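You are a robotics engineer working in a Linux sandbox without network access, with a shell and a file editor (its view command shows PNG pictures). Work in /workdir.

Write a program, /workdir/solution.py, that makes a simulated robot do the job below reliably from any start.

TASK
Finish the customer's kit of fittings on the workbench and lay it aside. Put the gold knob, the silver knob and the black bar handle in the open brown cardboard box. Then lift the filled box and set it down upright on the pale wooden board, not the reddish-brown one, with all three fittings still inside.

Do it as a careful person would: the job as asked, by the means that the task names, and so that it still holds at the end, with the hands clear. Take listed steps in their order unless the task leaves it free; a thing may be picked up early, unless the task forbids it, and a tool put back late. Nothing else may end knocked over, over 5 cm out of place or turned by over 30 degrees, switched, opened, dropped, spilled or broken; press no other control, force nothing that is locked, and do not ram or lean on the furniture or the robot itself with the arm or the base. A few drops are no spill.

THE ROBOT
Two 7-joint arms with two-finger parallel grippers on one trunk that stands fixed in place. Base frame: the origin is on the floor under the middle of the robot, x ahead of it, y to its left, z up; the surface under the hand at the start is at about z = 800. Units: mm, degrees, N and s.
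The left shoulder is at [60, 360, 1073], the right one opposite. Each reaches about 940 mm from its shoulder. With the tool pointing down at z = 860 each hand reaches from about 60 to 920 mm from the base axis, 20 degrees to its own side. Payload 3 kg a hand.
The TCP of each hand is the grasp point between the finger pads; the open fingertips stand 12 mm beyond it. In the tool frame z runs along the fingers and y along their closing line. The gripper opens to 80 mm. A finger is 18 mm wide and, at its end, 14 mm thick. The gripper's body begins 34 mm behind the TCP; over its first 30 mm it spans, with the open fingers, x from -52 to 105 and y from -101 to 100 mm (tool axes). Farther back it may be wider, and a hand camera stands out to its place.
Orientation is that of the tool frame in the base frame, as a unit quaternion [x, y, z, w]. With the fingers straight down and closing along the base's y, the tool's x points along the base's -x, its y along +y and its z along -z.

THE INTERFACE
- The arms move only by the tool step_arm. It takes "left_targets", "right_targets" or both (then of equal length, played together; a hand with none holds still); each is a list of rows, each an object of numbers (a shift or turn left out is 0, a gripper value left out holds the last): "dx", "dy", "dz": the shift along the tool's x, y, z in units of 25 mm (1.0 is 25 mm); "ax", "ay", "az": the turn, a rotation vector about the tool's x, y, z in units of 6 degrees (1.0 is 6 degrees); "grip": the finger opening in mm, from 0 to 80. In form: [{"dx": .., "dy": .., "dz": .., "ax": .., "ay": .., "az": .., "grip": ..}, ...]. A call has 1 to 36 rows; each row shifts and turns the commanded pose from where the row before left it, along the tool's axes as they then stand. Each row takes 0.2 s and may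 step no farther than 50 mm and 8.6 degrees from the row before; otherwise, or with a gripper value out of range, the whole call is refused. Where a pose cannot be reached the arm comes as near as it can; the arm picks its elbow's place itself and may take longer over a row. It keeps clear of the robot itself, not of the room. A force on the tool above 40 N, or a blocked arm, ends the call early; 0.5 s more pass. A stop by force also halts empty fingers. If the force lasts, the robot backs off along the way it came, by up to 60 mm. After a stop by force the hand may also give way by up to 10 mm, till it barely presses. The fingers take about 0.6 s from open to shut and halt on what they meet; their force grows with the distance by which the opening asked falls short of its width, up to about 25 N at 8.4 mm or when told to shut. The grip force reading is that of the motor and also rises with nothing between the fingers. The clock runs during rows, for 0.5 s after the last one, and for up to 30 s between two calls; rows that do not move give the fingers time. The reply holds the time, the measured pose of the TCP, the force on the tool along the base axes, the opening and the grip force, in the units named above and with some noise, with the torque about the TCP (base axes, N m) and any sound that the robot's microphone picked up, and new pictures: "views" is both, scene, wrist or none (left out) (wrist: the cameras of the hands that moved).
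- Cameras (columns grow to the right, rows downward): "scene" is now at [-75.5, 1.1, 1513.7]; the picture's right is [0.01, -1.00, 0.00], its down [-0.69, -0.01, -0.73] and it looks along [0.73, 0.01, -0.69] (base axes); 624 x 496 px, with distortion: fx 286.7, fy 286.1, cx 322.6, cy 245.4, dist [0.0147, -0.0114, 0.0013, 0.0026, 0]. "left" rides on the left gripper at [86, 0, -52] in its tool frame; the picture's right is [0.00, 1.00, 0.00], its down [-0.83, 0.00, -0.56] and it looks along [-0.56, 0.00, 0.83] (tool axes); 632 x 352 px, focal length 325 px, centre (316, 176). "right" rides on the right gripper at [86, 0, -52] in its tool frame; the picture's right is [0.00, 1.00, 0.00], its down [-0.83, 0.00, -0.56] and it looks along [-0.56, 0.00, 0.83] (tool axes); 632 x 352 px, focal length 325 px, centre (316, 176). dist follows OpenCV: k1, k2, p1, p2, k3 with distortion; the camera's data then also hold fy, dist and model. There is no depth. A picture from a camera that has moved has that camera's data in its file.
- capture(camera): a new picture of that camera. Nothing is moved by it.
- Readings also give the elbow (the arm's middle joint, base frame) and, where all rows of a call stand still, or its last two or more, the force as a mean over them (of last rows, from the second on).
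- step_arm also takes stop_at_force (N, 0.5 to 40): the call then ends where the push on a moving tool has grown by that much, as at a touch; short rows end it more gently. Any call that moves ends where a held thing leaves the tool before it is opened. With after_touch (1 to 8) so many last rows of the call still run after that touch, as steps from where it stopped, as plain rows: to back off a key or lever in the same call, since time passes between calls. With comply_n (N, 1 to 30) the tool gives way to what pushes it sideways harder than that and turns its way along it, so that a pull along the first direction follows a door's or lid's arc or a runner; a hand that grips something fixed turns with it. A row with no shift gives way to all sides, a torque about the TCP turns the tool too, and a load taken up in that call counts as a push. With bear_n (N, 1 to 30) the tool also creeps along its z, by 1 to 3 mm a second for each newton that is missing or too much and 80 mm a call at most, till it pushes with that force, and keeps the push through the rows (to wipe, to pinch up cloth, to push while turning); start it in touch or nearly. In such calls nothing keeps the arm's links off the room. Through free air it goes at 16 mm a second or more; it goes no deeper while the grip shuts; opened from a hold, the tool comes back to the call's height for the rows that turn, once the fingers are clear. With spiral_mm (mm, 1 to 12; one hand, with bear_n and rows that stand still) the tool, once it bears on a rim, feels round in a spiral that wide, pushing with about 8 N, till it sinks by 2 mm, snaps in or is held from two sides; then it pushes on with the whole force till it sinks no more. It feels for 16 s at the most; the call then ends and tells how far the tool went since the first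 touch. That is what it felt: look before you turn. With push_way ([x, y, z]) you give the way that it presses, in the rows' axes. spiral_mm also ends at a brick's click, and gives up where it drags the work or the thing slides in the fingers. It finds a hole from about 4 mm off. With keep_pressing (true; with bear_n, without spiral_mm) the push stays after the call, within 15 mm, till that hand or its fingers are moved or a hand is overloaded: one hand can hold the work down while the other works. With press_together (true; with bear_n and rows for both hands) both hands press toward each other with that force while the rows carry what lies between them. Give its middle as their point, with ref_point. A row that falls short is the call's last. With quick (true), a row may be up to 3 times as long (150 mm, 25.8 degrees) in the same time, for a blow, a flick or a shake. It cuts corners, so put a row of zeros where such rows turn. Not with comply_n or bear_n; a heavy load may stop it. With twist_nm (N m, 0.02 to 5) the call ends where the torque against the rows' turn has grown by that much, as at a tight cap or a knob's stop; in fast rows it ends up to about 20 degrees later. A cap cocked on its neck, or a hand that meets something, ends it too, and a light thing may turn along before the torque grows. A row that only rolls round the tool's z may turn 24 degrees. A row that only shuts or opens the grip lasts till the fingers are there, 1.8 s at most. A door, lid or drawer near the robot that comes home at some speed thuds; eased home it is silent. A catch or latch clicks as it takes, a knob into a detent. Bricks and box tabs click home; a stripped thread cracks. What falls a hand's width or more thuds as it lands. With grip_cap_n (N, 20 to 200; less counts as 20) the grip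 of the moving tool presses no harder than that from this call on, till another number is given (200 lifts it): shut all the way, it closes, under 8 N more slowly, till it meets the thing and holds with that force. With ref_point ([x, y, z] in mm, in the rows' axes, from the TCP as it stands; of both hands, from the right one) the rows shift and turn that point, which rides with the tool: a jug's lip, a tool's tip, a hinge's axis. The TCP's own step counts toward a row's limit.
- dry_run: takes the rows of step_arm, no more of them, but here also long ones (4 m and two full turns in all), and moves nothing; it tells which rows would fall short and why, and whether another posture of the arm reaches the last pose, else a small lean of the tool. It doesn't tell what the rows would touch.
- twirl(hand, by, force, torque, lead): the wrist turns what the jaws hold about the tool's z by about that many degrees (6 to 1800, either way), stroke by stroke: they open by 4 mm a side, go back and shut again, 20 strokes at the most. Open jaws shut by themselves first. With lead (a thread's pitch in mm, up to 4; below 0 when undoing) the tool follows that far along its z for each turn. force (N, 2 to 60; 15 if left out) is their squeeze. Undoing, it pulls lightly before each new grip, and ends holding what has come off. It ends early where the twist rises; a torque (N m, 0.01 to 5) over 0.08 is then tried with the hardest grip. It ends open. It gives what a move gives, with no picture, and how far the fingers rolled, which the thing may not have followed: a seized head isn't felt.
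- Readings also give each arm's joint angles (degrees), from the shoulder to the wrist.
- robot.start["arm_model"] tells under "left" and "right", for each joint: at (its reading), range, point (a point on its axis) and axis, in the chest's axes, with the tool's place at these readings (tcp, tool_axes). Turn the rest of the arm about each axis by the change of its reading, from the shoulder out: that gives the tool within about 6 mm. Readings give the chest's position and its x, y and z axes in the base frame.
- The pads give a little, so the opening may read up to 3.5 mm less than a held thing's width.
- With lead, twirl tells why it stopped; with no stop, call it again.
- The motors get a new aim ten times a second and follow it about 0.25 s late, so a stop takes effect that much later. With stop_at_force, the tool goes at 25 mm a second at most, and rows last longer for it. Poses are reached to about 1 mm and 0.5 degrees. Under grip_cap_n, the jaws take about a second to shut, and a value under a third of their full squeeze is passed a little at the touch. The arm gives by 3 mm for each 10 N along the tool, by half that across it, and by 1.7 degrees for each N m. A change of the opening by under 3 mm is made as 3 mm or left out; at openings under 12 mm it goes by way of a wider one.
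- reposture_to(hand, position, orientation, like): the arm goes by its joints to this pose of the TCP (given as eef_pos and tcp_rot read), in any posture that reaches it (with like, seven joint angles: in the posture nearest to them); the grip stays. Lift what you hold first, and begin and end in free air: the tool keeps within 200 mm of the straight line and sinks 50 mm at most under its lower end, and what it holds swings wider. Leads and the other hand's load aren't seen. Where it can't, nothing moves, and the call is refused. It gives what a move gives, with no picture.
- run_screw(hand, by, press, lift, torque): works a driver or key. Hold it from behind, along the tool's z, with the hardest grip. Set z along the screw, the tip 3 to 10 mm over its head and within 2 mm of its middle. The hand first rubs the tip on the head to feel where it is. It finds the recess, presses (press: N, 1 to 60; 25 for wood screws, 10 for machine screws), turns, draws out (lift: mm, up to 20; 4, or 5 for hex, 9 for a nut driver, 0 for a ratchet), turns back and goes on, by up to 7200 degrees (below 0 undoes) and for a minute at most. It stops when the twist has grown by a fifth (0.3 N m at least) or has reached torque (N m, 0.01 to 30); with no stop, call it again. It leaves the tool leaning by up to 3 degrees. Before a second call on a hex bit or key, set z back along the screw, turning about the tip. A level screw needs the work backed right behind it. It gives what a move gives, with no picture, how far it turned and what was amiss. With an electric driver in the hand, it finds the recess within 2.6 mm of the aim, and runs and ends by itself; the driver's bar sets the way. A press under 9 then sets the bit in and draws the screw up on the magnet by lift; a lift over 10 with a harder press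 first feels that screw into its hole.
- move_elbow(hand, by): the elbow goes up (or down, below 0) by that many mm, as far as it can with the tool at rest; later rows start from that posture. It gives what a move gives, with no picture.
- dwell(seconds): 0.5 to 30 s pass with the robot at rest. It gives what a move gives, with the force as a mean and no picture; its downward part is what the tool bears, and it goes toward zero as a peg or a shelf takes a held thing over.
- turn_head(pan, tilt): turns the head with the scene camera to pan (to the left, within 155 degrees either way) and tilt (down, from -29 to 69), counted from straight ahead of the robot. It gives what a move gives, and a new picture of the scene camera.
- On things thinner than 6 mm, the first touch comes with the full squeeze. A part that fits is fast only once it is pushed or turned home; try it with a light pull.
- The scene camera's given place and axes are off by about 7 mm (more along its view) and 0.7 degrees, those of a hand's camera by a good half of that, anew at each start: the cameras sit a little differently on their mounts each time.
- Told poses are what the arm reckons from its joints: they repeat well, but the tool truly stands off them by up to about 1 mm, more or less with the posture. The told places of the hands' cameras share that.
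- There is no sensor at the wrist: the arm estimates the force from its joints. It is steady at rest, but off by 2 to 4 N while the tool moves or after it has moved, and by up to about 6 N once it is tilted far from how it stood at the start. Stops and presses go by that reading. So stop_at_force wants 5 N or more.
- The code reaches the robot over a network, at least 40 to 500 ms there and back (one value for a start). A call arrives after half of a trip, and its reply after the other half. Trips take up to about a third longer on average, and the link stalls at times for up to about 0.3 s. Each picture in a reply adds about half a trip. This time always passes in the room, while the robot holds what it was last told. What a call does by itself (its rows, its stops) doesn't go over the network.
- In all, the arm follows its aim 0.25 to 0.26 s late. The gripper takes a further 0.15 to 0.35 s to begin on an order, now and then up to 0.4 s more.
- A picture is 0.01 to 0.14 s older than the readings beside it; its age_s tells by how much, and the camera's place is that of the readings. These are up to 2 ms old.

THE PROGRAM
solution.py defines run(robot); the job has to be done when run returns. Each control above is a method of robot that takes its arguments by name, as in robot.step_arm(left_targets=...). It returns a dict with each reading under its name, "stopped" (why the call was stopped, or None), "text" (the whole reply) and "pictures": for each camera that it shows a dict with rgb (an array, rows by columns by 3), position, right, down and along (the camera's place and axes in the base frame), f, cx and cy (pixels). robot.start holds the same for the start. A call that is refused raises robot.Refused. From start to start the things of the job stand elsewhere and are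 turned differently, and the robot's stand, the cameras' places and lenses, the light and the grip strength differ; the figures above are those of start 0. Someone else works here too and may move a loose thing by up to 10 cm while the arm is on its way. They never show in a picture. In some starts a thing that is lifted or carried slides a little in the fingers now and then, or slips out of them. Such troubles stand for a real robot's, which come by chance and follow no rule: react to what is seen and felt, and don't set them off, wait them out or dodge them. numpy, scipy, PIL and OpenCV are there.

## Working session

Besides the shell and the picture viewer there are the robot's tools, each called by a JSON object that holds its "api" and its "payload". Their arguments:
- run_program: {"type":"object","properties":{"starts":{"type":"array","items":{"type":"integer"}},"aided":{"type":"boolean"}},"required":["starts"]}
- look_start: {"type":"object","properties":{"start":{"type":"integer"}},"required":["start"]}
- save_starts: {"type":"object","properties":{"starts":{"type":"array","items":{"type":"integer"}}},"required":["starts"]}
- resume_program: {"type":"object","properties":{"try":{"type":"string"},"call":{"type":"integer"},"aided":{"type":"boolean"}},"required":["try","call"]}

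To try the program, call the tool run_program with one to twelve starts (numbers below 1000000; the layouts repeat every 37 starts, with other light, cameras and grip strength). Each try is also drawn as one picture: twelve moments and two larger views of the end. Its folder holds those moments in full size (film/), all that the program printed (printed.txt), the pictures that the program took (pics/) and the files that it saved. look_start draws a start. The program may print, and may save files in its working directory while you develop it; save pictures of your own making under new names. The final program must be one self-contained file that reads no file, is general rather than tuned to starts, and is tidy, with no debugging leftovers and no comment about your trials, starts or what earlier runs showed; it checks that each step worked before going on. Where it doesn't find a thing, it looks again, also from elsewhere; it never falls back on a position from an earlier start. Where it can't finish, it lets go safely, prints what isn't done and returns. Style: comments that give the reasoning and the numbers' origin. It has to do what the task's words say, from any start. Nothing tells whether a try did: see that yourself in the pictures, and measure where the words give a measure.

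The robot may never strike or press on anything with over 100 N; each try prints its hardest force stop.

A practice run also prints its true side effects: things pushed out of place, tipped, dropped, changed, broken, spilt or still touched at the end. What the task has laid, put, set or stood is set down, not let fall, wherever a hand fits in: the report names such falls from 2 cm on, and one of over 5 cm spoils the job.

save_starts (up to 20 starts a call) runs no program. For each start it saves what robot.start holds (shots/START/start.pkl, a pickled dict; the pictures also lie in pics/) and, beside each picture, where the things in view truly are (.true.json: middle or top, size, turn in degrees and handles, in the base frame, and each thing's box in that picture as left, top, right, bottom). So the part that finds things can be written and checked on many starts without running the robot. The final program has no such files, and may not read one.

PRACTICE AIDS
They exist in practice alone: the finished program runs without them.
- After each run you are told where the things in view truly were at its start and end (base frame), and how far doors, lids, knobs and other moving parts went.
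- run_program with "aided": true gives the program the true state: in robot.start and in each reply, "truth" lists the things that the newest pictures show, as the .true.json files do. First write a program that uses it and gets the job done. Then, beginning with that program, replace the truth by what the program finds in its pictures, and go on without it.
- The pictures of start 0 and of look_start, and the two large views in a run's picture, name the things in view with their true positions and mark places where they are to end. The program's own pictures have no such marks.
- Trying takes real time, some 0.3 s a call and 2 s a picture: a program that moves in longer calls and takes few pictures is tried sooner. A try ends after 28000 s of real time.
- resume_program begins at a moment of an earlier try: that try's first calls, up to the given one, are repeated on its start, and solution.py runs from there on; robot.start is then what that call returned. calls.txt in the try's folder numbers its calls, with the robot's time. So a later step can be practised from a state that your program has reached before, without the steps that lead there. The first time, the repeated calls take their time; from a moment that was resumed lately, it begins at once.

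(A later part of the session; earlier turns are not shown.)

```bash
cd /workdir && cat src/h_job.py; cat dev/hook.py dev/sum.py dev/slips.py
```

```text
# ---------------------------------------------------------------------------- the job

class Job:
    def __init__(self, robot):
        self.arms = {hand: Arm(robot, hand) for hand in SHOULDER}
        self.arm = self.arms["left"]         # the one at work; the other is parked
        self.things = {}                     # where each was last seen, or is thought to be
        self.view = None                     # the newest close picture
        self.way_back = None                 # the pose at which what the hand holds was taken
        self.tried = {name: [] for name in FITTINGS}     # the poses at which each was gripped
        self.opening = 80                    # with which the fingers last went down

    def use(self, hand):
        for arm in self.arms.values():
            if arm.hand != hand:
                arm.park()
        self.arm = self.arms[hand]
        self.arm.rise()

    # ------------------------------------------------------------------------ looking

    def survey(self):
        for arm in self.arms.values():
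            arm.calibrate()
        views = [arm.survey() for arm in self.arms.values()]
        for name in KINDS:
            thing = self.spot(name, views)
            if thing:
                self.things[name] = thing

    def spot(self, name, views, near=None):
        """The best sighting of the thing in these pictures, or None.

        With near, the search is kept to the 10 cm that it may have been moved, and a bit more."""
        low, high = (AREA_LOW, AREA_HIGH) if near is None else (near[:2] - 125, near[:2] + 125)
        box, board, found = self.things.get("box"), self.things.get("board"), []
        for view in views:
            if name == "box":
                found += find(name, view, BENCH, low, high)
                if box and board and outside(to_own(board.place, box.place[:3]), BOARD) < 40:
                    found += find(name, view, BENCH + BOARD_HEIGHT, low, high)
                continue
            if box and name in FITTINGS:
                inner = find(name, ground_view(view, box, True), box.place[2] + WALL, low, high)
                found += [(score, thing) for score, thing in inner if contains(box, thing)]
            found += find(name, ground_view(view, box, False) if box else view, BENCH, low, high)
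        return max(found, key=lambda item: item[0])[1] if found else None

    def look_at(self, point, height, axis=None):
        """Bring a camera over the point. A hand that holds something does the looking itself."""
        choices = []
        for hand, arm in self.arms.items():
            if arm is self.arm or self.way_back is None:
                far = 2.0 * (arm is not self.arm) + max(-arm.side * point[1] - 60, 0) / 30
                choices += [(cost + far, hand, pose)
                            for cost, pose in viewpoints(hand, arm.pose, point, height, axis)[:4]]
        for _, hand, pose in cheapest(choices):
            self.use(hand)
            if self.arm.reaches(pose):
                self.arm.move(pose)
                self.view = self.arm.look()
                return True
        return False

    def look_closely(self, thing):
        """Look straight at where the thing should be, and once more if it is well off that."""
        large = thing.name not in FITTINGS
        for _ in range(3):
            axis = None if "knob" in thing.name else thing.place[3]
            if not self.look_at(thing.place[:3], 340 if large else 240, axis):
                return None
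            seen = self.spot(thing.name, [self.view], thing.place)
            if seen is None or np.linalg.norm(seen.place[:2] - thing.place[:2]) < 30:
                break
            thing = seen
        return seen

    def hints(self, name):
        """Where the thing might be: where it was, then what a search of the bench turns up."""
        last = self.things.get(name)
        if last:
            yield last
        centre = last.place[:2] if last else np.array([650, 0])
        stations = sorted(product((570, 800), (-450, -150, 150, 450)),
                          key=lambda station: np.linalg.norm(station - centre))
        for x, y in [centre, *stations]:
            if self.look_at(np.array([x, y, BENCH]), 380):
                yield self.spot(name, [self.view])

    def locate(self, name):
        for hint in self.hints(name):
            thing = hint and self.look_closely(hint)
            if thing:
                self.settle(thing)
                return thing
        self.things.pop(name, None)
        raise Missing(f"the {name} is nowhere to be seen")

    def settle(self, thing):
        """Note where the thing is. What is in the box goes with the box."""
        box = self.things.get("box")
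        if thing.name == "box" and box:
            # The box looks the same from both ends, so it is taken to have turned the least.
            thing.place[3] = box.place[3] + wrap(thing.place[3] - box.place[3], 180)
            self.things = with_box_at(thing.place, self.things)
        self.things[thing.name] = thing

    def note(self, thing, place):
        """Note where the hand has brought the thing."""
        if thing.name == "box":
            self.things = with_box_at(place, self.things)
        else:
            self.things[thing.name] = thing._replace(place=place)

    # ------------------------------------------------------------------------ taking and putting

    def last_look(self, thing):
        """From over the thing, see that neither it nor the box was moved. Gives its small shift."""
        view, box = self.arm.look(), self.things["box"]
        if not stands_still(view, box):
            raise Snag("the box isn't where it was")
        # A wall of the box may hide a fitting from here; then the fingers have to tell.
        if (thing.name == "box"
                or ground_view(view, box, contains(box, thing)).shows(body(thing)).mean() < 0.6):
            return np.zeros(2)
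        seen = self.spot(thing.name, [view], thing.place)
        if seen is None or cKDTree(body(thing)).query(body(seen))[0].max() > 6:
            self.things[thing.name] = seen or thing
            raise Snag(f"the {thing.name} isn't where it was")
        return seen.place[:2] - thing.place[:2]

    def take(self, thing, grasp):
        """Come down on the thing from over it, and grip it."""
        arm, pose = self.arm, held_pose(thing.place, grasp)
        self.opening = grasp.opening
        arm.move(at_height(pose, TRAVEL))
        arm.grip(grasp.opening)
        pose[:2] += self.last_look(thing)
        if thing.name in FITTINGS:
            self.tried[thing.name].append(pose)
        # The fingers feel for the ground, which they find within 2 mm of where it should be.
        # A fitting may also have fallen on something low, such as the board.
        depth, leeway = (0, 0) if thing.name == "box" else (3, BOARD_HEIGHT + 2)
        if arm.sink(at_height(pose, pose[2] - depth), depth + 6, 5) and arm.pose[2] > pose[2] + leeway:
            raise Snag(f"the hand met something {arm.pose[2] - pose[2]:.0f} mm over the {thing.name}")
        arm.grip(0)
        # The pads give by up to 3.5 mm, and a knob held a little high reads narrower still.
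        if not max(grasp.width - 5, EMPTY) < arm.opening < grasp.width + 4:
            raise Snag(f"the fingers shut to {arm.opening} mm on the {thing.name}")
        self.way_back = arm.pose

    def carry(self, thing, grasp, *poses, **pace):
        """Move with the thing in hand, and feel that it is still there afterward."""
        try:
            self.arm.move(*poses, **pace)
        finally:
            self.note(thing, at_height(held_place(self.arm.pose, grasp), BENCH))
        if self.arm.opening < EMPTY:
            raise Snag(f"the {thing.name} slipped out")

    def set_down(self, thing, grasp, place, depth=5):
        """Lower the thing till it rests at the place, let go and rise.

        It may have slid in the fingers, so its touch is awaited from 14 mm above, and more
        for a knob, whose sloping side reads 1 mm narrower for each 2 mm of slide."""
        arm, pose = self.arm, held_pose(place, grasp)
        slack = 14 + 2 * max(grasp.width - 2 - arm.opening, 0)
        touched = arm.sink(at_height(pose, pose[2] - depth), slack + depth, 7 if thing.name == "box" else 5)
        if arm.opening < EMPTY:
            self.note(thing, place)
            raise Snag(f"the {thing.name} slipped out")
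        if touched and arm.pose[2] > pose[2] + slack:
            return False
        arm.grip(grasp.opening)
        self.way_back = None
        self.note(thing, place)
        arm.rise()
        return True

    def let_go(self):
        """After a snag: put back what is still held, open, and rise."""
        arm, home, self.way_back = self.arm, self.way_back, None
        if home is not None and arm.opening > EMPTY:
            try:
                level = max(arm.pose[2], min(home[2] + BOX_LIFT, TRAVEL) if arm.opening < 6 else TRAVEL)
                arm.move(at_height(arm.pose, level), at_height(home, level), step=15, turn=4)
            except Snag as snag:
                print(f"Setting it down here: {snag}")
            arm.sink(at_height(arm.pose, home[2] - 5), 25, 7)
        arm.grip(self.opening)
        arm.rise()

    # ------------------------------------------------------------------------ the steps

    def first_in_reach(self, plans):
        """The grasp and poses of the first plan that its arm can follow; that arm is put to work."""
        for _, hand, grasp, poses in plans[:12]:
            self.use(hand)
            if self.arm.reaches(at_height(poses[0], TRAVEL), *poses):
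                return grasp, poses
        return None, None

    def destination(self, thing, grasp):
        """The best place in the box that the hand reaches with the thing that it holds."""
        arm = self.arm
        places = [(cost + abs(way(arm.hand, arm.pose, held_pose(place, grasp))[3]) / 180, place)
                  for cost, place in places_in_box(arm.hand, thing, grasp, self.things)]
        for _, place in cheapest(places):
            if arm.reaches(*carry_route(arm.pose, held_pose(place, grasp))[1:]):
                return place
        raise Snag(f"the hand finds no place for the {thing.name}")

    def is_packed(self, name):
        """Whether the newest picture shows the fitting in the box, or else a closer one does."""
        box, last = self.things["box"], self.things.get(name)
        seen = last and contains(box, last) and self.spot(name, [self.view], last.place)
        if seen and contains(box, seen):
            self.settle(seen)
            return True
        return contains(box, self.locate(name))

    def pack(self, name):
        """One try at a fitting. Gives True once it is seen to lie in the box."""
        box = self.locate("box")
        if self.is_packed(name):
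            return True
        if not stands_still(self.view, box):
            raise Snag("the box isn't where it was")
        thing = self.things[name]
        grasp, _ = self.first_in_reach(packing_plans(thing, self.things, self.view, self.tried[name]))
        if grasp is None:
            self.make_room(thing)
            return False
        self.take(thing, grasp)
        for _ in range(3):
            place = self.destination(thing, grasp)
            self.carry(thing, grasp, *carry_route(self.arm.pose, held_pose(place, grasp))[1:3], step=20)
            view = self.arm.look()
            load = to_base(held_place(self.arm.pose, grasp), thing.lie.edges.point)
            if (stands_still(view.only(~view.cover(load)), self.things["box"])
                    and self.set_down(thing, grasp, place)):
                return False
            print(f"The way down isn't free for the {name}; looking at the box again.")
            self.locate("box")
        raise Snag(f"the {name} doesn't go in")

    def make_room(self, thing):
        """Shift the box, which stands too far off for the hands or too near the fitting."""
        print(f"Shifting the box, to get the {thing.name} into it.")
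        views = [arm.survey() for arm in self.arms.values()]
        for _, place in bare_places(self.things, views)[:20]:
            if packing_plans(thing, with_box_at(place, self.things), self.view):
                return self.carry_box(place)
        raise Snag(f"no grasp gets the {thing.name} into the box")

    def carry_box(self, goal):
        box = self.things["box"]
        grasp, poses = self.first_in_reach(box_plans(self.things, goal))
        if grasp is None:
            raise Snag("no hand can carry the box to its place")
        self.take(box, grasp)
        self.carry(box, grasp, poses[1], step=8)
        self.carry(box, grasp, *poses[2:-1], step=15, turn=4)
        # Should the board have been moved, the box goes on down to the bench.
        if not self.set_down(box, grasp, held_place(poses[-1], grasp), goal[2] - BENCH + 5):
            raise Snag("something is in the way of the box")

    def lay_aside(self):
        """One try at the box. Gives True once it is seen to stand on the middle of the board."""
        box, board = self.locate("box"), self.things.get("board")
        if board and outside(to_own(box.place, board.place[:3]), BOX) < 0:
            # The box is larger than the board, and hides it wholly when it stands well on it.
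            board = self.spot("board", [self.view], board.place) or board
            self.settle(board)
            if box.place[2] > BENCH and np.linalg.norm((box.place - board.place)[:2]) < 20:
                return True
        else:
            board = self.locate("board")
        self.carry_box(at_height(board.place, BENCH + BOARD_HEIGHT))
        return False

    def achieve(self, step, *arguments):
        """Try the step till it is seen to be done. Gives whether it was."""
        for _ in range(TRIES):
            try:
                if step(*arguments):
                    return True
            except Missing as missing:
                print(f"Giving up: {missing}")
                self.let_go()
                return False
            except Snag as snag:
                print(f"Trying again: {snag}")
                self.let_go()
        return False

    def work(self):
        """Do the job. Gives what isn't done."""
        self.survey()
        for _ in range(2):
            left_out = [name for name in FITTINGS if not self.achieve(self.pack, name)]
            if left_out:
                return [f"the {name} isn't in the box" for name in left_out] + ["the box isn't laid aside"]
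            if not self.achieve(self.lay_aside):
                return ["the box doesn't stand on the pale board"]
            if all(self.is_packed(name) for name in FITTINGS):
                return []
        return ["a fitting came out of the box again"]


def run(robot):
    job = Job(robot)
    try:
        undone = job.work()
    except (Snag, robot.Refused) as trouble:
        undone = [f"the job broke off, since {trouble}"]
    try:
        job.let_go()
        job.arm.park()
    except (Snag, robot.Refused) as trouble:
        print(f"The hand stays where it is: {trouble}")
    print("Not done: " + "; ".join(undone) if undone else "Done: the filled box stands on the pale board.")


# ======== development logging
import pickle, time
_run = run
_LOG = []
_SHORT = {'open order box': 'box', 'bar handle': 'bar handle', 'pale shelf blank': 'board', 'cabinet knob': 'knob'}
class _Proxy:
    def __init__(s, r): s._r = r; s.start = r.start; s.Refused = r.Refused; s.last = r.start
    def __getattr__(s, n):
        f = getattr(s._r, n)
        def g(**k):
            out = f(**k)
            if n == 'dry_run':
                if 'fall short' in out['text']: print('   dry:', out['text'][:150])
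                return out
            s.last = out
            h = 'left' if 'left_targets' in k else 'right'
            rows = k.get(h + '_targets', [])
            print(f"   #{len(_LOG)} t{out['time']:.0f} {h[0]} n{len(rows)} {out[h+'_eef_pos']} op {out[h+'_opening']} F {out[h+'_wrist_force']} T {out[h+'_ft_torque']}", 'guard' * ('stop_at_force' in k), (out['stopped'] or '')[:110], out.get('sound', ''), 'PIC' * ('views' in k))
            if 'views' in k:
                p = dict(out['pictures'][h]); p['png'] = cv2.imencode('.png', p.pop('rgb')[:, :, ::-1])[1]
                a = _JOB[0].arms[h]
                _LOG.append(dict(hand=h, pic=p, truth=out.get('truth'), pos=out[h+'_eef_pos'], rot=out[h+'_tcp_rot'], opening=out[h+'_opening'], mount=a.mount, bench=a.bench_tone, time=out['time'],
                                 known={n: ([i for i, l in enumerate(KINDS[n].lies) if l is t.lie][0], t.place.copy()) for n, t in _JOB[0].things.items()}, spots=[]))
            return out
        return g
_JOB = []; np.set_printoptions(suppress=True)
_init, _spot, _take, _still, _find = Job.__init__, Job.spot, Job.take, stands_still, find
_BEST = []
def find(*a):
    r = _find(*a); _BEST.extend(r); return r
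def _i(s, r): _JOB.append(s); _init(s, r)
def _s(s, name, views, near=None):
    _BEST.clear(); t = _spot(s, name, views, near); msg = 'none'
    if t:
        sc = [c for c, x in _BEST if x is t][0]
        msg = f"{t.place.round(1)} lie{[i for i, l in enumerate(KINDS[name].lies) if l is t.lie][0]} sc {sc:.2f}"
        T = [x for x in (s.arm.robot.last.get('truth') or []) if _SHORT.get(x['name'], '?') in name]
        c = to_base(t.place, [0, 13 * (name == 'bar handle'), 0])
        if T:
            x = min(T, key=lambda x: np.linalg.norm(x['centre'][:2] - c[:2]))
            msg += f" err {np.linalg.norm(x['centre'][:2] - c[:2]):.1f} z {x['foot_top_z']} tilt {x['tilt']}"
    if _LOG: _LOG[-1]['spots'].append((name, near))
    print('SPOT', name, msg); return t
def _t(s, thing, grasp):
    print('TAKE', thing.name, s.arm.hand, grasp.pose.round(1)); _take(s, thing, grasp)
def stands_still(view, box):
    r = _still(view, box); e = box.lie.edges
    print('STILL', r, [np.round(fit(view, Edges(*(v[np.abs(e.tangent[:, a]) > 0.9] for v in e)), box.place)[1:], 2).tolist() for a in (0, 1)]); return r
Job.__init__, Job.spot, Job.take = _i, _s, _t
import builtins
_OUT = []
def print(*a):
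    line = ' '.join(map(str, a)); _OUT.append(line)
    if not line.startswith(('   ', 'SPOT', 'TAKE', 'STILL')): builtins.print(line)
def run(robot):
    try: _run(_Proxy(robot))
    finally:
        pickle.dump(_LOG, open('log.pkl', 'wb')); open('trace.txt', 'w').write('\n'.join(_OUT) + '\n')
import sys,glob,re,numpy as np
for d in sorted(glob.glob(f'runs/{sys.argv[1]}_*')):
    L=open(d+'/trace.txt').read().split('\n')
    S={}
    for l in L:
        m=re.match(r'SPOT (\w+).* lie(\d) sc ([\d.]+)(?: err ([\d.]+))?',l)
        if m: S.setdefault(m[1],[]).append((float(m[3]),float(m[4] or 0),int(m[2])))
    st=[(a,b) for l in L if l.startswith('STILL True') for a,b in eval(l[11:]) if b>.12]
    print(d[5:],' '.join(f"{k}:{min(x[0] for x in v):.2f}/{max(x[1] for x in v[1:] or v):.0f}{'L' if any(x[2] for x in v) else ''}" for k,v in S.items()),'still',min(st)[0] if st else '', 'none',sum('none' in l for l in L if l.startswith('SPOT') and 'board' not in l),'dry',sum('dry:' in l for l in L),'|',' '.join(re.sub(r'TAKE (\w\w).* (l|r)\w+ \[.* (-?\d+)\. *\]',r'\1\2\3',l) for l in L if l.startswith('TAKE')))
import sys,glob,re
for d in sorted(glob.glob(f'runs/{sys.argv[1]}*')):
    L=open(d+'/trace.txt').read().split('\n'); print(d)
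    i=0
    for i,l in enumerate(L):
        if not l.startswith('TAKE'): continue
        out=[]; 
        for m in L[i+1:]:
            if m.startswith(('TAKE','Trying','SPOT box')): break
            r=re.match(r'   #\d+ t(\d+) \w n(\d+) \[.*, (\S+)\] op (\S+) F \[.*, (\S+)\] T .*?\] (.*)',m)
            if r and (out or 'guard' in r[6]) and 'PIC' not in m: out.append(f"{float(r[3])-800:.1f}/{r[4]}"+('T' if 'as much' in m or 'changed' in m else 'X' if 'left the tool' in m else '!' if 'limit' in m else ''))
        print('  ',re.sub(r'\s+',' ',l[5:]),' '.join(out[1:9]))
```

```bash
cd /workdir && cat dev/e6.py; ls runs/013_start10 runs/013_start10/film; head -c 3000 runs/015_start10/printed.txt; cat dev/common.py dev/data.py; ls shots | wc -l
```

```text
def run(robot):
    arm = Arm(robot, 'left'); Arm(robot, 'right').park(); rng = np.random.default_rng(1)
    def knob():
        T = [t for t in arm.reply['truth'] if 'knob' in t['name'] and t['centre'][1] > 0]
        return T[0] if T else None
    k = knob(); res = {}
    arm.move(np.array([*k['centre'][:2], 930, -90, 0])); arm.look()
    combos = [(p,s,0,c) for p,s in ((0,0),(20,2)) for c in ((0,20),(28.5,200),(27,200),(25,200),(27,20),(24,20))] + [(20,4,0,(27,20)),(10,3,0,(27,20)),(10,0,0,(27,20))]
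    for rep in range(5):
      for pitch, shift, gap, cap in combos:
        k = knob() or k
        if k['tilt'] > 5: break
        yaw = rng.uniform(-130, -50)
        z = 800 + gap + 12*np.cos(np.radians(pitch)) + 9*abs(np.sin(np.radians(pitch)))
        pose = np.array([*k['centre'][:2], z, yaw, pitch]); pose[:3] += about_z(yaw) @ [-shift, 0, 0]
        arm.play([{'grip': 46.}] + arm.rows([at_height(pose, 850), at_height(pose, z+4)], 15, 7) + [REST]*2)
        arm.sink(at_height(pose, z - 3*(gap == 0)), 20, 5); z0 = arm.pose[2]
        arm.play([{'grip': float(cap[0])}] + [REST]*4, grip_cap_n=cap[1]); o = arm.opening; ff = arm.reply['left_finger_force']; z1 = arm.pose[2]
        lost = arm.play(arm.rows([at_height(pose, z+15), at_height(pose, z+15) + [0, -2, 0, 0, 0]], 15, 7) + [REST]*5) or arm.opening < 2
        up = knob()['centre'][2] - 813
        slid = o - arm.opening
        if not lost: arm.play(arm.rows([at_height(pose, z + 2*slid) + [0, -2, 0, 0, 0]], 4, 7) + [REST])
        arm.play([{'grip': 46.}] + [REST]*2 + arm.rows([at_height(arm.pose, 850)], 20, 7) + [REST])
        res.setdefault((pitch, shift, gap, cap), []).append(f"{z1-z0:.1f}/{o:.1f}/{ff:.0f}N" + ('X' if lost or up < 5 else f's{15-up:.0f}' if up < 13 else ''))
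    for c, r in res.items(): builtins.print(c, ' '.join(r))
runs/013_start10:
calls.txt
film
film.png
log.pkl
pics
printed.txt
solution.py
trace.txt

runs/013_start10/film:
00_0s.png
01_35s.png
02_65s.png
03_101s.png
04_134s.png
05_172s.png
06_218s.png
07_273s.png
08_339s.png
09_447s.png
10_559s.png
11_669s.png
(0, 0, 0, (0, 20)) 1.6/29.2/18Ns5 0.3/29.9/18N 0.1/29.2/18N 1.7/28.4/18Ns3 0.0/30.2/19N
(0, 0, 0, (28.5, 200)) 0.0/29.2/18N 0.2/30.2/18N 0.4/28.8/22NX -0.1/29.2/18N 0.0/29.2/18N
(0, 0, 0, (27, 200)) 0.9/28.8/18N 0.4/29.2/18N 0.2/29.2/18N 0.0/30.2/18N 0.2/30.2/18N
(0, 0, 0, (25, 200)) 0.7/29.2/18N 0.0/30.2/22N 1.0/29.5/20N 0.9/29.2/21N 0.0/30.2/22N
(0, 0, 0, (27, 20)) 0.0/30.2/18N 1.2/28.8/18Ns3 0.0/29.2/18N 0.0/30.2/18N 0.4/29.2/17N
(0, 0, 0, (24, 20)) 1.2/28.4/18Ns3 0.0/29.2/18N 1.8/28.8/18Ns4 1.7/28.4/17Ns4 0.3/29.9/18N
(20, 2, 0, (0, 20)) 0.2/28.8/18N 0.0/29.2/18N -0.1/28.8/18N 1.3/28.8/17Ns3 1.3/28.8/16NX
(20, 2, 0, (28.5, 200)) 0.0/28.8/23N 4.3/26.6/17NX 0.6/28.4/22Ns5 0.5/28.4/22Ns5 0.6/29.2/18N
(20, 2, 0, (27, 200)) 0.9/29.2/17N 0.9/28.4/18Ns3 0.5/28.8/17Ns3 1.8/28.1/18NX 0.6/28.8/17N
(20, 2, 0, (25, 200)) -0.1/28.8/18N 0.0/28.8/18N 0.3/28.8/18N 0.8/28.4/18Ns3 1.8/28.4/19NX
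(20, 2, 0, (27, 20)) 1.6/28.4/16NX 0.5/29.5/18NX 1.9/28.1/18NX 1.0/28.8/18N 1.7/28.4/17NX
(20, 2, 0, (24, 20)) 0.6/29.2/18NX 0.0/28.8/18N 0.5/29.5/18NX 0.2/29.5/18NX 0.4/28.8/18N
(20, 4, 0, (27, 20)) 0.7/29.2/17N 0.7/29.2/18Ns3 0.8/29.2/18N 0.1/29.2/18N 0.1/29.2/19N
(10, 3, 0, (27, 20)) 0.5/28.8/18N 0.1/28.8/18N 0.5/29.5/18NX 0.8/28.8/18N 0.8/28.4/17Ns3
(10, 0, 0, (27, 20)) 0.8/28.1/18N 1.5/28.1/18Ns3 1.7/28.1/18NX 0.8/28.4/17N 0.6/29.2/18NX
import sys,glob; sys.path.insert(0,'dev')
from data import *
for f in sorted(glob.glob('src/*.py')): exec(compile(open(f).read(),f,'exec'))
np.set_printoptions(precision=2,suppress=True,linewidth=200)
def reply(e):
    h=e['hand']; return {'pictures':{h:e['pic']},h+'_eef_pos':e['pos'],h+'_tcp_rot':e['rot'],h+'_opening':e['opening']}
def fixT(T):
    h=T['handle'].copy(); h[3]+=180; h[:3]=to_base(h,[0,-13,0]); T['handle']=h; return T
FULL={'gold':'gold knob','silver':'silver knob','handle':'bar handle','box':'box','board':'board'}
def things(s): return {FULL[k]:Thing(FULL[k],KINDS[FULL[k]].lies[0],p) for k,p in fixT(truth(s)).items()}
import pickle,cv2,glob,numpy as np,json,re
def load(run):
    L=pickle.load(open(run+'/log.pkl','rb'))
    for e in L:
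        if 'pic' in e: e['pic']['rgb']=cv2.imdecode(e['pic']['png'],1)[:,:,::-1].copy()
    return L
def truth(s):
    T={}
    for c in ['scene','left','right']:
        for t in json.load(open(f'shots/{s%37}/pics/000_{c}.true.json'))['things']:
            n=t['name']
            k={'open order box':'box','bar handle':'handle','pale shelf blank':'board'}.get(n)
            if n=='cabinet knob': k='gold' if t['centre'][1]>100 else 'silver'
            if k: T[k]=np.array([*t['centre'][:2],800,t['yaw']])
    return T
def num(run): return int(re.search(r'start(\d+)',run).group(1))
37
```

View /workdir/start0/pics/000_scene.png

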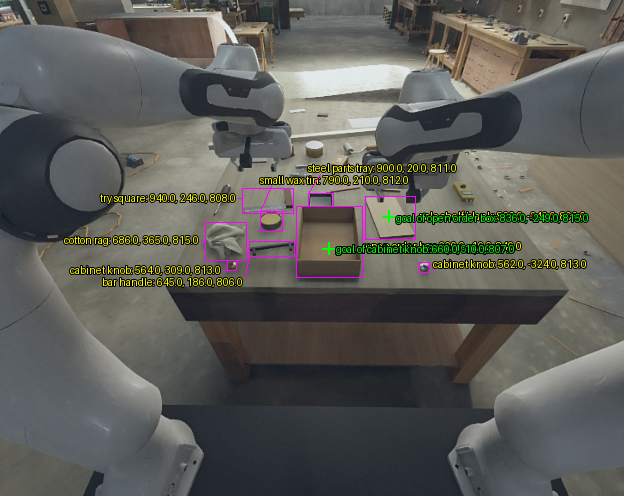

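```bash
cd /workdir && python3 dev/slips.py 013; cat runs/013_start10/printed.txt | cut -c1-220 | head -30; cat dev/plan1.py | head -60
```

```text
runs/013_start10
   gold knob left [ 1.2 0.7 14.4 210. 20. ] 14.9/46.1T 17.1/27.4 66.6/0.0X
   gold knob left [ 0. 1.4 14.4 270. 20. ] 14.7/46.1T 15.8/28.8 66.1/0.0X
   gold knob left [ -1.3 0.4 14.4 345. 20. ] 14.5/46.1T 14.4/0.0
   gold knob left [ -0.7 1.2 14.4 300. 20. ] 14.5/46.1T 15.9/27.7 99.4/0.0X
   gold knob left [-1.3 -0.4 14.4 15. 20. ] 14.5/46.1T 14.7/29.2 129.5/28.8 129.5/28.8 33.9/28.8 19.4/28.8T 19.4/46.1 130.1/46.1
   silver knob right [ 3.8 0. 13.4 0. -10. ] 13.7/46.1T 14.8/29.2 70.9/0.0X
   silver knob right [ 1.4 -0. 14.4 180. 20. ] 15.0/45.7T 15.4/28.4 71.4/0.0X
   silver knob right [ 1.2 -0.7 14.4 150. 20. ] 14.8/46.1T 16.0/28.1 110.0/0.0X
   silver knob right [ 3.7 -1. 13.4 345. -10. ] 13.8/46.1T 17.1/27.0 40.5/0.0!
   silver knob right [ 1.3 0.4 14.4 195. 20. ] 14.6/45.7T 15.8/28.1 70.8/0.0X
   silver knob right [ 1.3 -0.4 14.4 165. 20. ] 14.8/46.4T 16.3/28.1 70.8/0.0X
   silver knob right [ 1.3 0.4 14.4 195. 20. ] 14.8/45.7T 17.6/27.0 70.7/0.0X
   silver knob right [ -1.2 0.3 14.9 165. 30. ] 15.1/46.1T 15.4/28.8 129.7/28.4 35.3/28.4 19.5/28.4T 19.5/45.7 130.4/45.7 255.5/45.7
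   box right [ 6.7 97.8 51. 0. 0. ] 51.1/39.6 50.9/4.0 93.3/4.0 92.2/4.0 65.5/4.0 51.5/4.0T 51.1/40.0 129.5/40.0
   bar handle left [11.2 0. 13.4 0. 10. ] 13.4/24.8 13.4/9.4 127.2/9.7 130.1/9.7 32.6/9.7 17.4/9.7T 17.4/24.5 130.2/24.5
   box right [ 2.8 97.8 51. 0. 0. ] 50.4/40.0 50.4/4.0 92.7/4.0 94.1/4.0 76.7/4.0 62.6/4.0T 62.6/40.0 130.2/40.0
runs/013_start11
   box right [ 0. -97.8 55.3 180. 10. ] 55.6/40.0 55.7/4.0 97.3/4.0 97.6/4.0 69.8/4.0 55.7/4.0T 55.6/40.0 129.5/40.0
   gold knob left [ 0. 0. 12. 270. 0.] 12.3/46.1T 12.9/28.6 128.8/28.6 31.1/28.6 17.0/28.6T 16.9/45.6 129.9/45.6 257.2/45.6
   silver knob right [ 0. 3.8 13.4 90. -10. ] 14.1/45.9T 14.1/29.0 130.0/29.0 32.5/29.0 18.3/28.8T 18.3/45.8 130.2/45.8 321.4/45.8
   bar handle left [-1.4 0. 14.4 0. 20. ] 14.4/24.5T 14.4/9.6 130.5/9.6 32.1/9.6 18.2/9.6T 18.2/24.6 129.7/24.6 256.4/24.6
   box right [ -2.1 -97.8 51. 0. 0. ] 51.1/39.8 51.1/4.0 93.2/4.0 93.1/4.0 77.6/4.0 63.1/4.0T 63.2/40.0 129.7/40.0
runs/013_start13
   gold knob right [ 0.4 -1.3 14.4 105. 20. ] 14.4/46.1T 16.8/27.0 65.0/0.0X
   gold knob right [ 0.4 -1.3 14.4 105. 20. ] 14.5/46.1T 14.6/28.4 129.9/28.4 34.4/28.4 19.0/28.1T 19.0/46.1 129.9/46.1 256.1/46.1
   box left [ 3.6 97.8 51. 0. 0. ] 51.2/40.0 50.7/4.0 93.2/4.0 92.5/4.0 64.8/4.0 50.7/4.0T 50.8/40.0 129.5/40.0
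   silver knob right [ 0. 0. 12. 90. 0.] 12.0/46.1T 13.2/28.4 129.1/28.1 30.3/28.1 20.5/28.1T 20.2/46.1 130.5/46.1 256.6/46.1
   bar handle left [-11.2 -0. 13.4 180. 10. ] 13.4/24.8T 13.4/9.4 129.1/9.4 31.4/9.4 20.5/9.4T 20.5/25.2 130.3/25.2 256.3/25.2
   box right [ 4.6 97.8 61.4 180. 20. ] 61.5/40.0 61.6/4.0 102.8/4.0 105.6/4.0 106.0/4.0 103.5/4.0 87.4/4.0 73.8/4.0T
runs/013_start16
   gold knob left [ 0. 0. 12. 0. 0.] 12.4/46.0T 12.5/29.0 131.4/29.0 30.5/29.0 17.0/29.0T 17.0/46.0 129.6/46.0 256.8/46.0
   silver knob right [ 0. 0. 12. 150. 0.] 12.2/46.0T 12.2/29.0 83.0/0.0X
   silver knob right [ 0. 0. 12. 90. 0.] 12.3/45.8T 12.3/29.5 129.2/29.0 31.0/28.8 18.7/28.8T 18.7/45.8 129.6/45.8 257.1/45.8
   bar handle right [-64. 18.6 14.4 90. 20. ] 21.0/23.8T 21.0/9.0 129.3/9.0 33.7/9.0 24.8/9.0T 24.8/24.0 130.0/24.0 256.6/24.0
   box right [ 0.1 -97.8 51. 0. 0. ] 51.0/40.0 51.0/4.0 93.0/3.8 92.9/3.8 90.3/3.8T
   box right [ 0.1 -97.8 51. 0. 0. ] 51.6/39.8 51.8/4.0 93.0/4.0 93.4/0.0X
   box right [ 0.1 -97.8 51. 0. 0. ] 51.3/40.0 51.4/4.0 92.9/4.0 92.8/4.0 76.9/4.0 63.5/4.0T 63.6/40.0 129.7/40.0
Trying again: the left hand was stopped in row 3 (left hand): the held thing left the tool; the commanded pose is now the measured one
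Trying again: the left hand was stopped in row 3 (left hand): the held thing left the tool; the commanded pose is now the measured one
Trying again: the fingers shut to 0.0 mm on the gold knob
Trying again: the left hand was stopped in row 5 (left hand): the held thing left the tool; the commanded pose is now the measured one
Trying again: the right hand was stopped in row 4 (right hand): the held thing left the tool; the commanded pose is now the measured one
Trying again: the right hand was stopped in row 4 (right hand): the held thing left the tool; the commanded pose is now the measured one
Trying again: the right hand was stopped in row 6 (right hand): the held thing left the tool; the commanded pose is now the measured one
Trying again: the right hand was stopped in row 3 (right hand): the force on the tool passed its limit at 40 N (the readings are from after the stop); the commanded pose is now the measured one
Trying again: the right hand was stopped in row 4 (right hand): the held thing left the tool; the commanded pose is now the measured one
Trying again: the right hand was stopped in row 4 (right hand): the held thing left the tool; the commanded pose is now the measured one
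Trying again: the right hand was stopped in row 4 (right hand): the held thing left the tool; the commanded pose is now the measured one
Shifting the box, to get the bar handle into it.
Done: the filled box stands on the pale board.
from common import *
import time
class FV:
    field=np.zeros((10,10,2),np.float32)
    def project(s,p): return p[...,:2]*0+3
    def shows(s,p): return np.ones(p.shape[:-1],bool)
class FA:
    def __init__(s,h): s.hand=h; s.pose=np.array([500,0,1000,0,0.])
    def reaches(s,*p): return True
class FJ(Job):
    def __init__(s): s.arms={h:FA(h) for h in SHOULDER}; s.view=FV(); s.surveys=[FV()]
    def use(s,h): s.arm=s.arms[h]
def sim(T,s):
    j=FJ(); j.things=T; out=[]; t=time.time()
    for n in FITTINGS:
        for k in range(3):
            th=j.things[n]
            if contains(T['box'],th): break
            try: g=j.choose(th)
            except Snag as e: out.append('FAIL '+str(e)); break
            j.arm.pose=held_pose(th.place,g); p=j.destination(th,g); j.things[n]=th._replace(place=p)
            o=to_own(T['box'].place,p[:3])
            out.append(f"{n[0]}{j.arm.hand[0].upper()} p{g.pose[4]:.0f}"+(f" x{g.pose[0]:.0f}" if n[0]=='b' else '')+(f" ({o[0]:.0f},{o[1]:.0f})" if p[2]>801 else f" RELAY{p[:2].round()}"))
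    R=sorted(((c,h,g,p) for h in SHOULDER for c,g,p in box_routes(h,T['box'],at_height(T['board'].place,812),[0,0])),key=lambda r:r[0])
    c,h,g,p=R[0]; out.append(f"box{h[0]} c{c:.1f} p{g.pose[4]:.0f} {'long' if g.pose[0]==0 else 'SHORT'} turn{way(h,p[1],p[-1])[3]:.0f}")
    print(s,' | '.join(out),f't{time.time()-t:.1f}')
if __name__=='__main__':
    for s in range(37): sim(things(s),s)
```

```bash
cd /workdir && grep -n "TAKE box" runs/013_start16/trace.txt; awk '/TAKE box/{f=1} f' runs/013_start16/trace.txt | cut -c1-200 | head -70; ls runs/013_start16/film
```

```text
129:TAKE box right [  0.1 -97.8  51.    0.    0. ]
163:TAKE box right [  0.1 -97.8  51.    0.    0. ]
185:TAKE box right [  0.1 -97.8  51.    0.    0. ]
TAKE box right [  0.1 -97.8  51.    0.    0. ]
   #24 t221 r n11 [690.9, -49.8, 930.3] op 24.0 F [-0.6, 0.9, 0.5] T [-0.17, -0.18, 0.11]    
   #24 t223 r n4 [690.9, -49.9, 930.4] op 40.0 F [-0.8, 1.0, 0.5] T [-0.18, -0.2, 0.09]    
   #24 t224 r n1 [690.9, -49.9, 930.4] op 40.0 F [-0.7, 0.9, 0.4] T [-0.18, -0.18, 0.1]    PIC
STILL True [[0.95, 0.48], [0.0, 0.0]]
   #25 t227 r n15 [690.5, -49.4, 857.4] op 40.0 F [-1.3, 0.4, 2.5] T [-0.17, -0.2, 0.14] guard   
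   #25 t229 r n8 [691.4, -49.9, 851.0] op 40.0 F [0.0, -0.5, 1.1] T [-0.03, -0.02, 0.07] guard   
   #25 t231 r n4 [691.3, -49.9, 851.0] op 4.0 F [-0.5, -0.6, 1.6] T [0.22, -0.02, 0.18]    
   #25 t233 r n8 [691.2, -50.1, 893.0] op 3.8 F [-0.5, 1.6, -2.5] T [-0.35, -0.38, 0.12]    
   #25 t239 r n26 [810.1, -242.9, 892.9] op 3.8 F [-0.8, 0.6, -2.2] T [0.16, -0.18, 0.0]    
   #25 t241 r n4 [810.7, -243.4, 890.3] op 3.8 F [0.4, -1.6, -0.3] T [0.07, -0.42, 0.04] guard stopped in row 4 (right hand): the force on the tool changed by as much as was asked; the commanded pose 
Trying again: something is in the way of the box
   #25 t246 r n23 [689.7, -50.3, 894.8] op 3.8 F [0.4, 0.2, -2.2] T [-0.13, -0.25, 0.07]    
   #25 t247 r n5 [689.6, -49.2, 878.3] op 3.8 F [-0.7, -0.1, -1.6] T [0.05, -0.1, 0.11] guard stopped in row 5 (right hand): the force on the tool changed by as much as was asked; the commanded pose n
   #25 t249 r n4 [689.5, -49.2, 878.4] op 39.8 F [-0.8, 0.5, 0.3] T [-0.15, -0.13, 0.08]    
   #25 t251 r n5 [689.1, -50.4, 930.5] op 39.8 F [-0.3, -0.4, 1.0] T [0.07, -0.15, 0.01]    
   #25 t254 r n11 [790.3, -336.4, 1054.6] op 39.8 F [-1.8, 0.8, 1.5] T [-0.01, -0.19, 0.21]    
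   #25 t254 r n1 [790.3, -336.2, 1054.7] op 39.8 F [-1.8, 0.8, 1.5] T [-0.01, -0.2, 0.21]    PIC
SPOT box none
   #26 t257 r n4 [791.3, -342.8, 1096.6] op 39.8 F [-1.3, 1.6, 0.0] T [-0.31, -0.13, 0.16]    
   #26 t258 r n1 [791.3, -342.8, 1096.4] op 39.8 F [-1.3, 1.7, -0.2] T [-0.32, -0.13, 0.16]    PIC
SPOT box none
   #27 t261 r n5 [801.2, -454.1, 1096.3] op 39.8 F [-0.5, 0.7, 0.7] T [-0.09, -0.07, 0.0]    
   #27 t261 r n1 [801.2, -454.2, 1096.5] op 39.8 F [-0.5, 0.6, 0.7] T [-0.08, -0.07, 0.01]    PIC
SPOT box none
   #28 t266 r n10 [803.4, -152.5, 1097.2] op 39.8 F [-0.3, 0.8, 0.1] T [-0.14, -0.05, 0.16]    
   #28 t266 r n1 [803.5, -152.5, 1097.0] op 39.8 F [-0.6, 1.0, 0.1] T [-0.14, -0.05, 0.16]    PIC
SPOT box [591.5 -50.3 800.   90.2] lie0 sc 0.46 err 2.4 z [800.0, 880.0] tilt 0
   #29 t270 r n9 [588.8, -51.1, 1056.6] op 39.8 F [-0.9, 0.4, 0.5] T [-0.03, -0.14, 0.11]    
   #29 t271 r n1 [588.9, -51.1, 1056.6] op 39.8 F [-0.8, 0.7, 0.8] T [-0.06, -0.13, 0.1]    PIC
SPOT box [593.7 -48.8 800.   90. ] lie0 sc 0.55 err 1.9 z [800.0, 880.0] tilt 0
   #30 t276 r n15 [790.9, -336.1, 1056.0] op 39.8 F [-0.1, 0.3, 0.9] T [-0.04, -0.13, 0.19]    
   #30 t277 r n1 [790.9, -336.0, 1056.0] op 39.8 F [0.1, 0.6, 0.8] T [-0.07, -0.11, 0.18]    PIC
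SPOT board [ 790.9 -338.7  800.   168.2] lie0 sc 0.79 err 2.0 z [800.0, 812.0] tilt 0
TAKE box right [  0.1 -97.8  51.    0.    0. ]
   #31 t280 r n11 [692.7, -48.4, 929.5] op 39.8 F [-0.2, 0.1, 0.2] T [-0.13, -0.19, 0.03]    
   #31 t282 r n4 [692.7, -48.6, 929.6] op 39.8 F [-0.3, -0.1, 0.2] T [-0.11, -0.19, 0.04]    
   #31 t282 r n1 [692.7, -48.6, 929.6] op 39.8 F [-0.4, 0.0, 0.2] T [-0.11, -0.2, 0.03]    PIC
STILL True [[0.94, 0.47], [0.0, 0.0]]
   #32 t286 r n15 [691.9, -48.2, 857.6] op 39.8 F [0.0, 0.9, 0.8] T [-0.27, -0.08, 0.17] guard   
   #32 t288 r n8 [691.0, -48.8, 851.6] op 39.8 F [0.4, -0.7, 1.2] T [-0.11, -0.03, 0.13] guard   
   #32 t290 r n4 [691.0, -48.8, 851.8] op 4.0 F [-1.0, -0.7, 0.8] T [-0.16, -0.09, 0.01]    
   #32 t292 r n8 [691.3, -48.9, 893.0] op 4.0 F [-0.1, 1.4, -3.7] T [-0.22, -0.29, 0.03]    
   #32 t294 r n26 [745.8, -102.0, 893.4] op 0.0 F [-0.2, 0.8, 1.0] T [-0.17, -0.13, 0.01]  stopped in row 8 (right hand): the held thing left the tool; the commanded pose is now the measured one  
Trying again: the right hand was stopped in row 8 (right hand): the held thing left the tool; the commanded pose is now the measured one
   #32 t296 r n4 [745.7, -102.2, 893.3] op 40.0 F [0.1, 0.5, 0.9] T [-0.14, -0.03, 0.02]    
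   #32 t298 r n4 [745.8, -102.3, 930.2] op 40.0 F [-0.9, -1.1, 0.1] T [0.04, -0.24, -0.04]    
   #32 t301 r n15 [659.3, -142.9, 1056.2] op 40.0 F [0.5, 1.7, -0.3] T [-0.2, -0.03, 0.09]    
   #32 t302 r n1 [659.4, -143.0, 1056.1] op 40.0 F [0.4, 1.5, -0.2] T [-0.18, -0.04, 0.08]    PIC
SPOT box [ 638.9 -111.1  800.   105.8] lie0 sc 0.55 err 1.6 z [800.0, 880.0] tilt 0
   #33 t304 r n4 [641.1, -111.0, 1056.7] op 40.0 F [-1.6, 0.3, -0.2] T [-0.08, -0.34, 0.16]    
   #33 t305 r n1 [641.1, -111.1, 1056.6] op 40.0 F [-1.6, 0.1, -0.3] T [-0.07, -0.33, 0.16]    PIC
SPOT box [ 638.8 -110.5  800.   105.8] lie0 sc 0.54 err 1.3 z [800.0, 880.0] tilt 0
   #34 t308 r n12 [789.5, -336.8, 1056.4] op 40.0 F [-0.4, 1.7, 0.9] T [-0.14, -0.11, 0.15]    
   #34 t309 r n1 [789.4, -336.5, 1056.5] op 40.0 F [-0.6, 1.6, 1.1] T [-0.13, -0.12, 0.16]    PIC
SPOT board [ 791.2 -338.8  800.   168.2] lie0 sc 0.80 err 1.9 z [800.0, 812.0] tilt 0
TAKE box right [  0.1 -97.8  51.    0.    0. ]
   #35 t312 r n10 [732.4, -84.4, 929.9] op 40.0 F [-0.6, -0.6, 0.1] T [0.01, -0.13, 0.12]    
   #35 t314 r n4 [732.3, -84.4, 929.8] op 40.0 F [-0.6, -0.4, 0.2] T [-0.01, -0.12, 0.11]    
   #35 t314 r n1 [732.3, -84.4, 929.8] op 40.0 F [-0.7, -0.4, 0.1] T [-0.01, -0.14, 0.12]    PIC
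STILL True [[0.96, 0.43], [0.0, 0.0]]
   #36 t318 r n15 [732.2, -83.7, 856.4] op 40.0 F [-1.0, 1.4, -0.1] T [-0.19, -0.17, -0.02] guard   
   #36 t320 r n7 [733.0, -83.4, 851.3] op 40.0 F [-1.4, 0.2, 0.2] T [-0.03, -0.17, -0.01] guard   
   #36 t322 r n4 [733.0, -83.5, 851.4] op 4.0 F [-1.5, 0.0, 0.4] T [0.08, -0.07, 0.06]    
   #36 t324 r n8 [732.7, -83.3, 892.9] op 4.0 F [0.1, 1.1, -3.1] T [-0.11, -0.25, 0.04]    
   #36 t329 r n22 [811.3, -244.0, 892.8] op 4.0 F [0.5, 0.8, -2.4] T [0.04, 0.03, 0.05]    
   #36 t330 r n4 [811.3, -242.7, 876.9] op 4.0 F [-0.2, 1.1, -2.0] T [0.07, -0.16, 0.08] guard   
   #36 t335 r n32 [810.2, -243.2, 863.5] op 4.0 F [-0.6, 0.5, -2.5] T [-0.06, -0.09, 0.1] guard stopped in row 19 (right hand): the force on the tool changed by as much as was asked; the commanded pos
   #36 t336 r n4 [810.1, -243.2, 863.6] op 40.0 F [-0.6, 0.6, -0.3] T [-0.16, -0.13, 0.05]    
   #36 t338 r n5 [810.3, -243.4, 929.7] op 40.0 F [-0.9, 1.0, -0.6] T [-0.11, -0.16, -0.02]    
00_0s.png
01_29s.png
02_49s.png
03_76s.png
04_99s.png
05_119s.png
06_146s.png
07_176s.png
08_211s.png
09_268s.png
10_314s.png
11_351s.png
```

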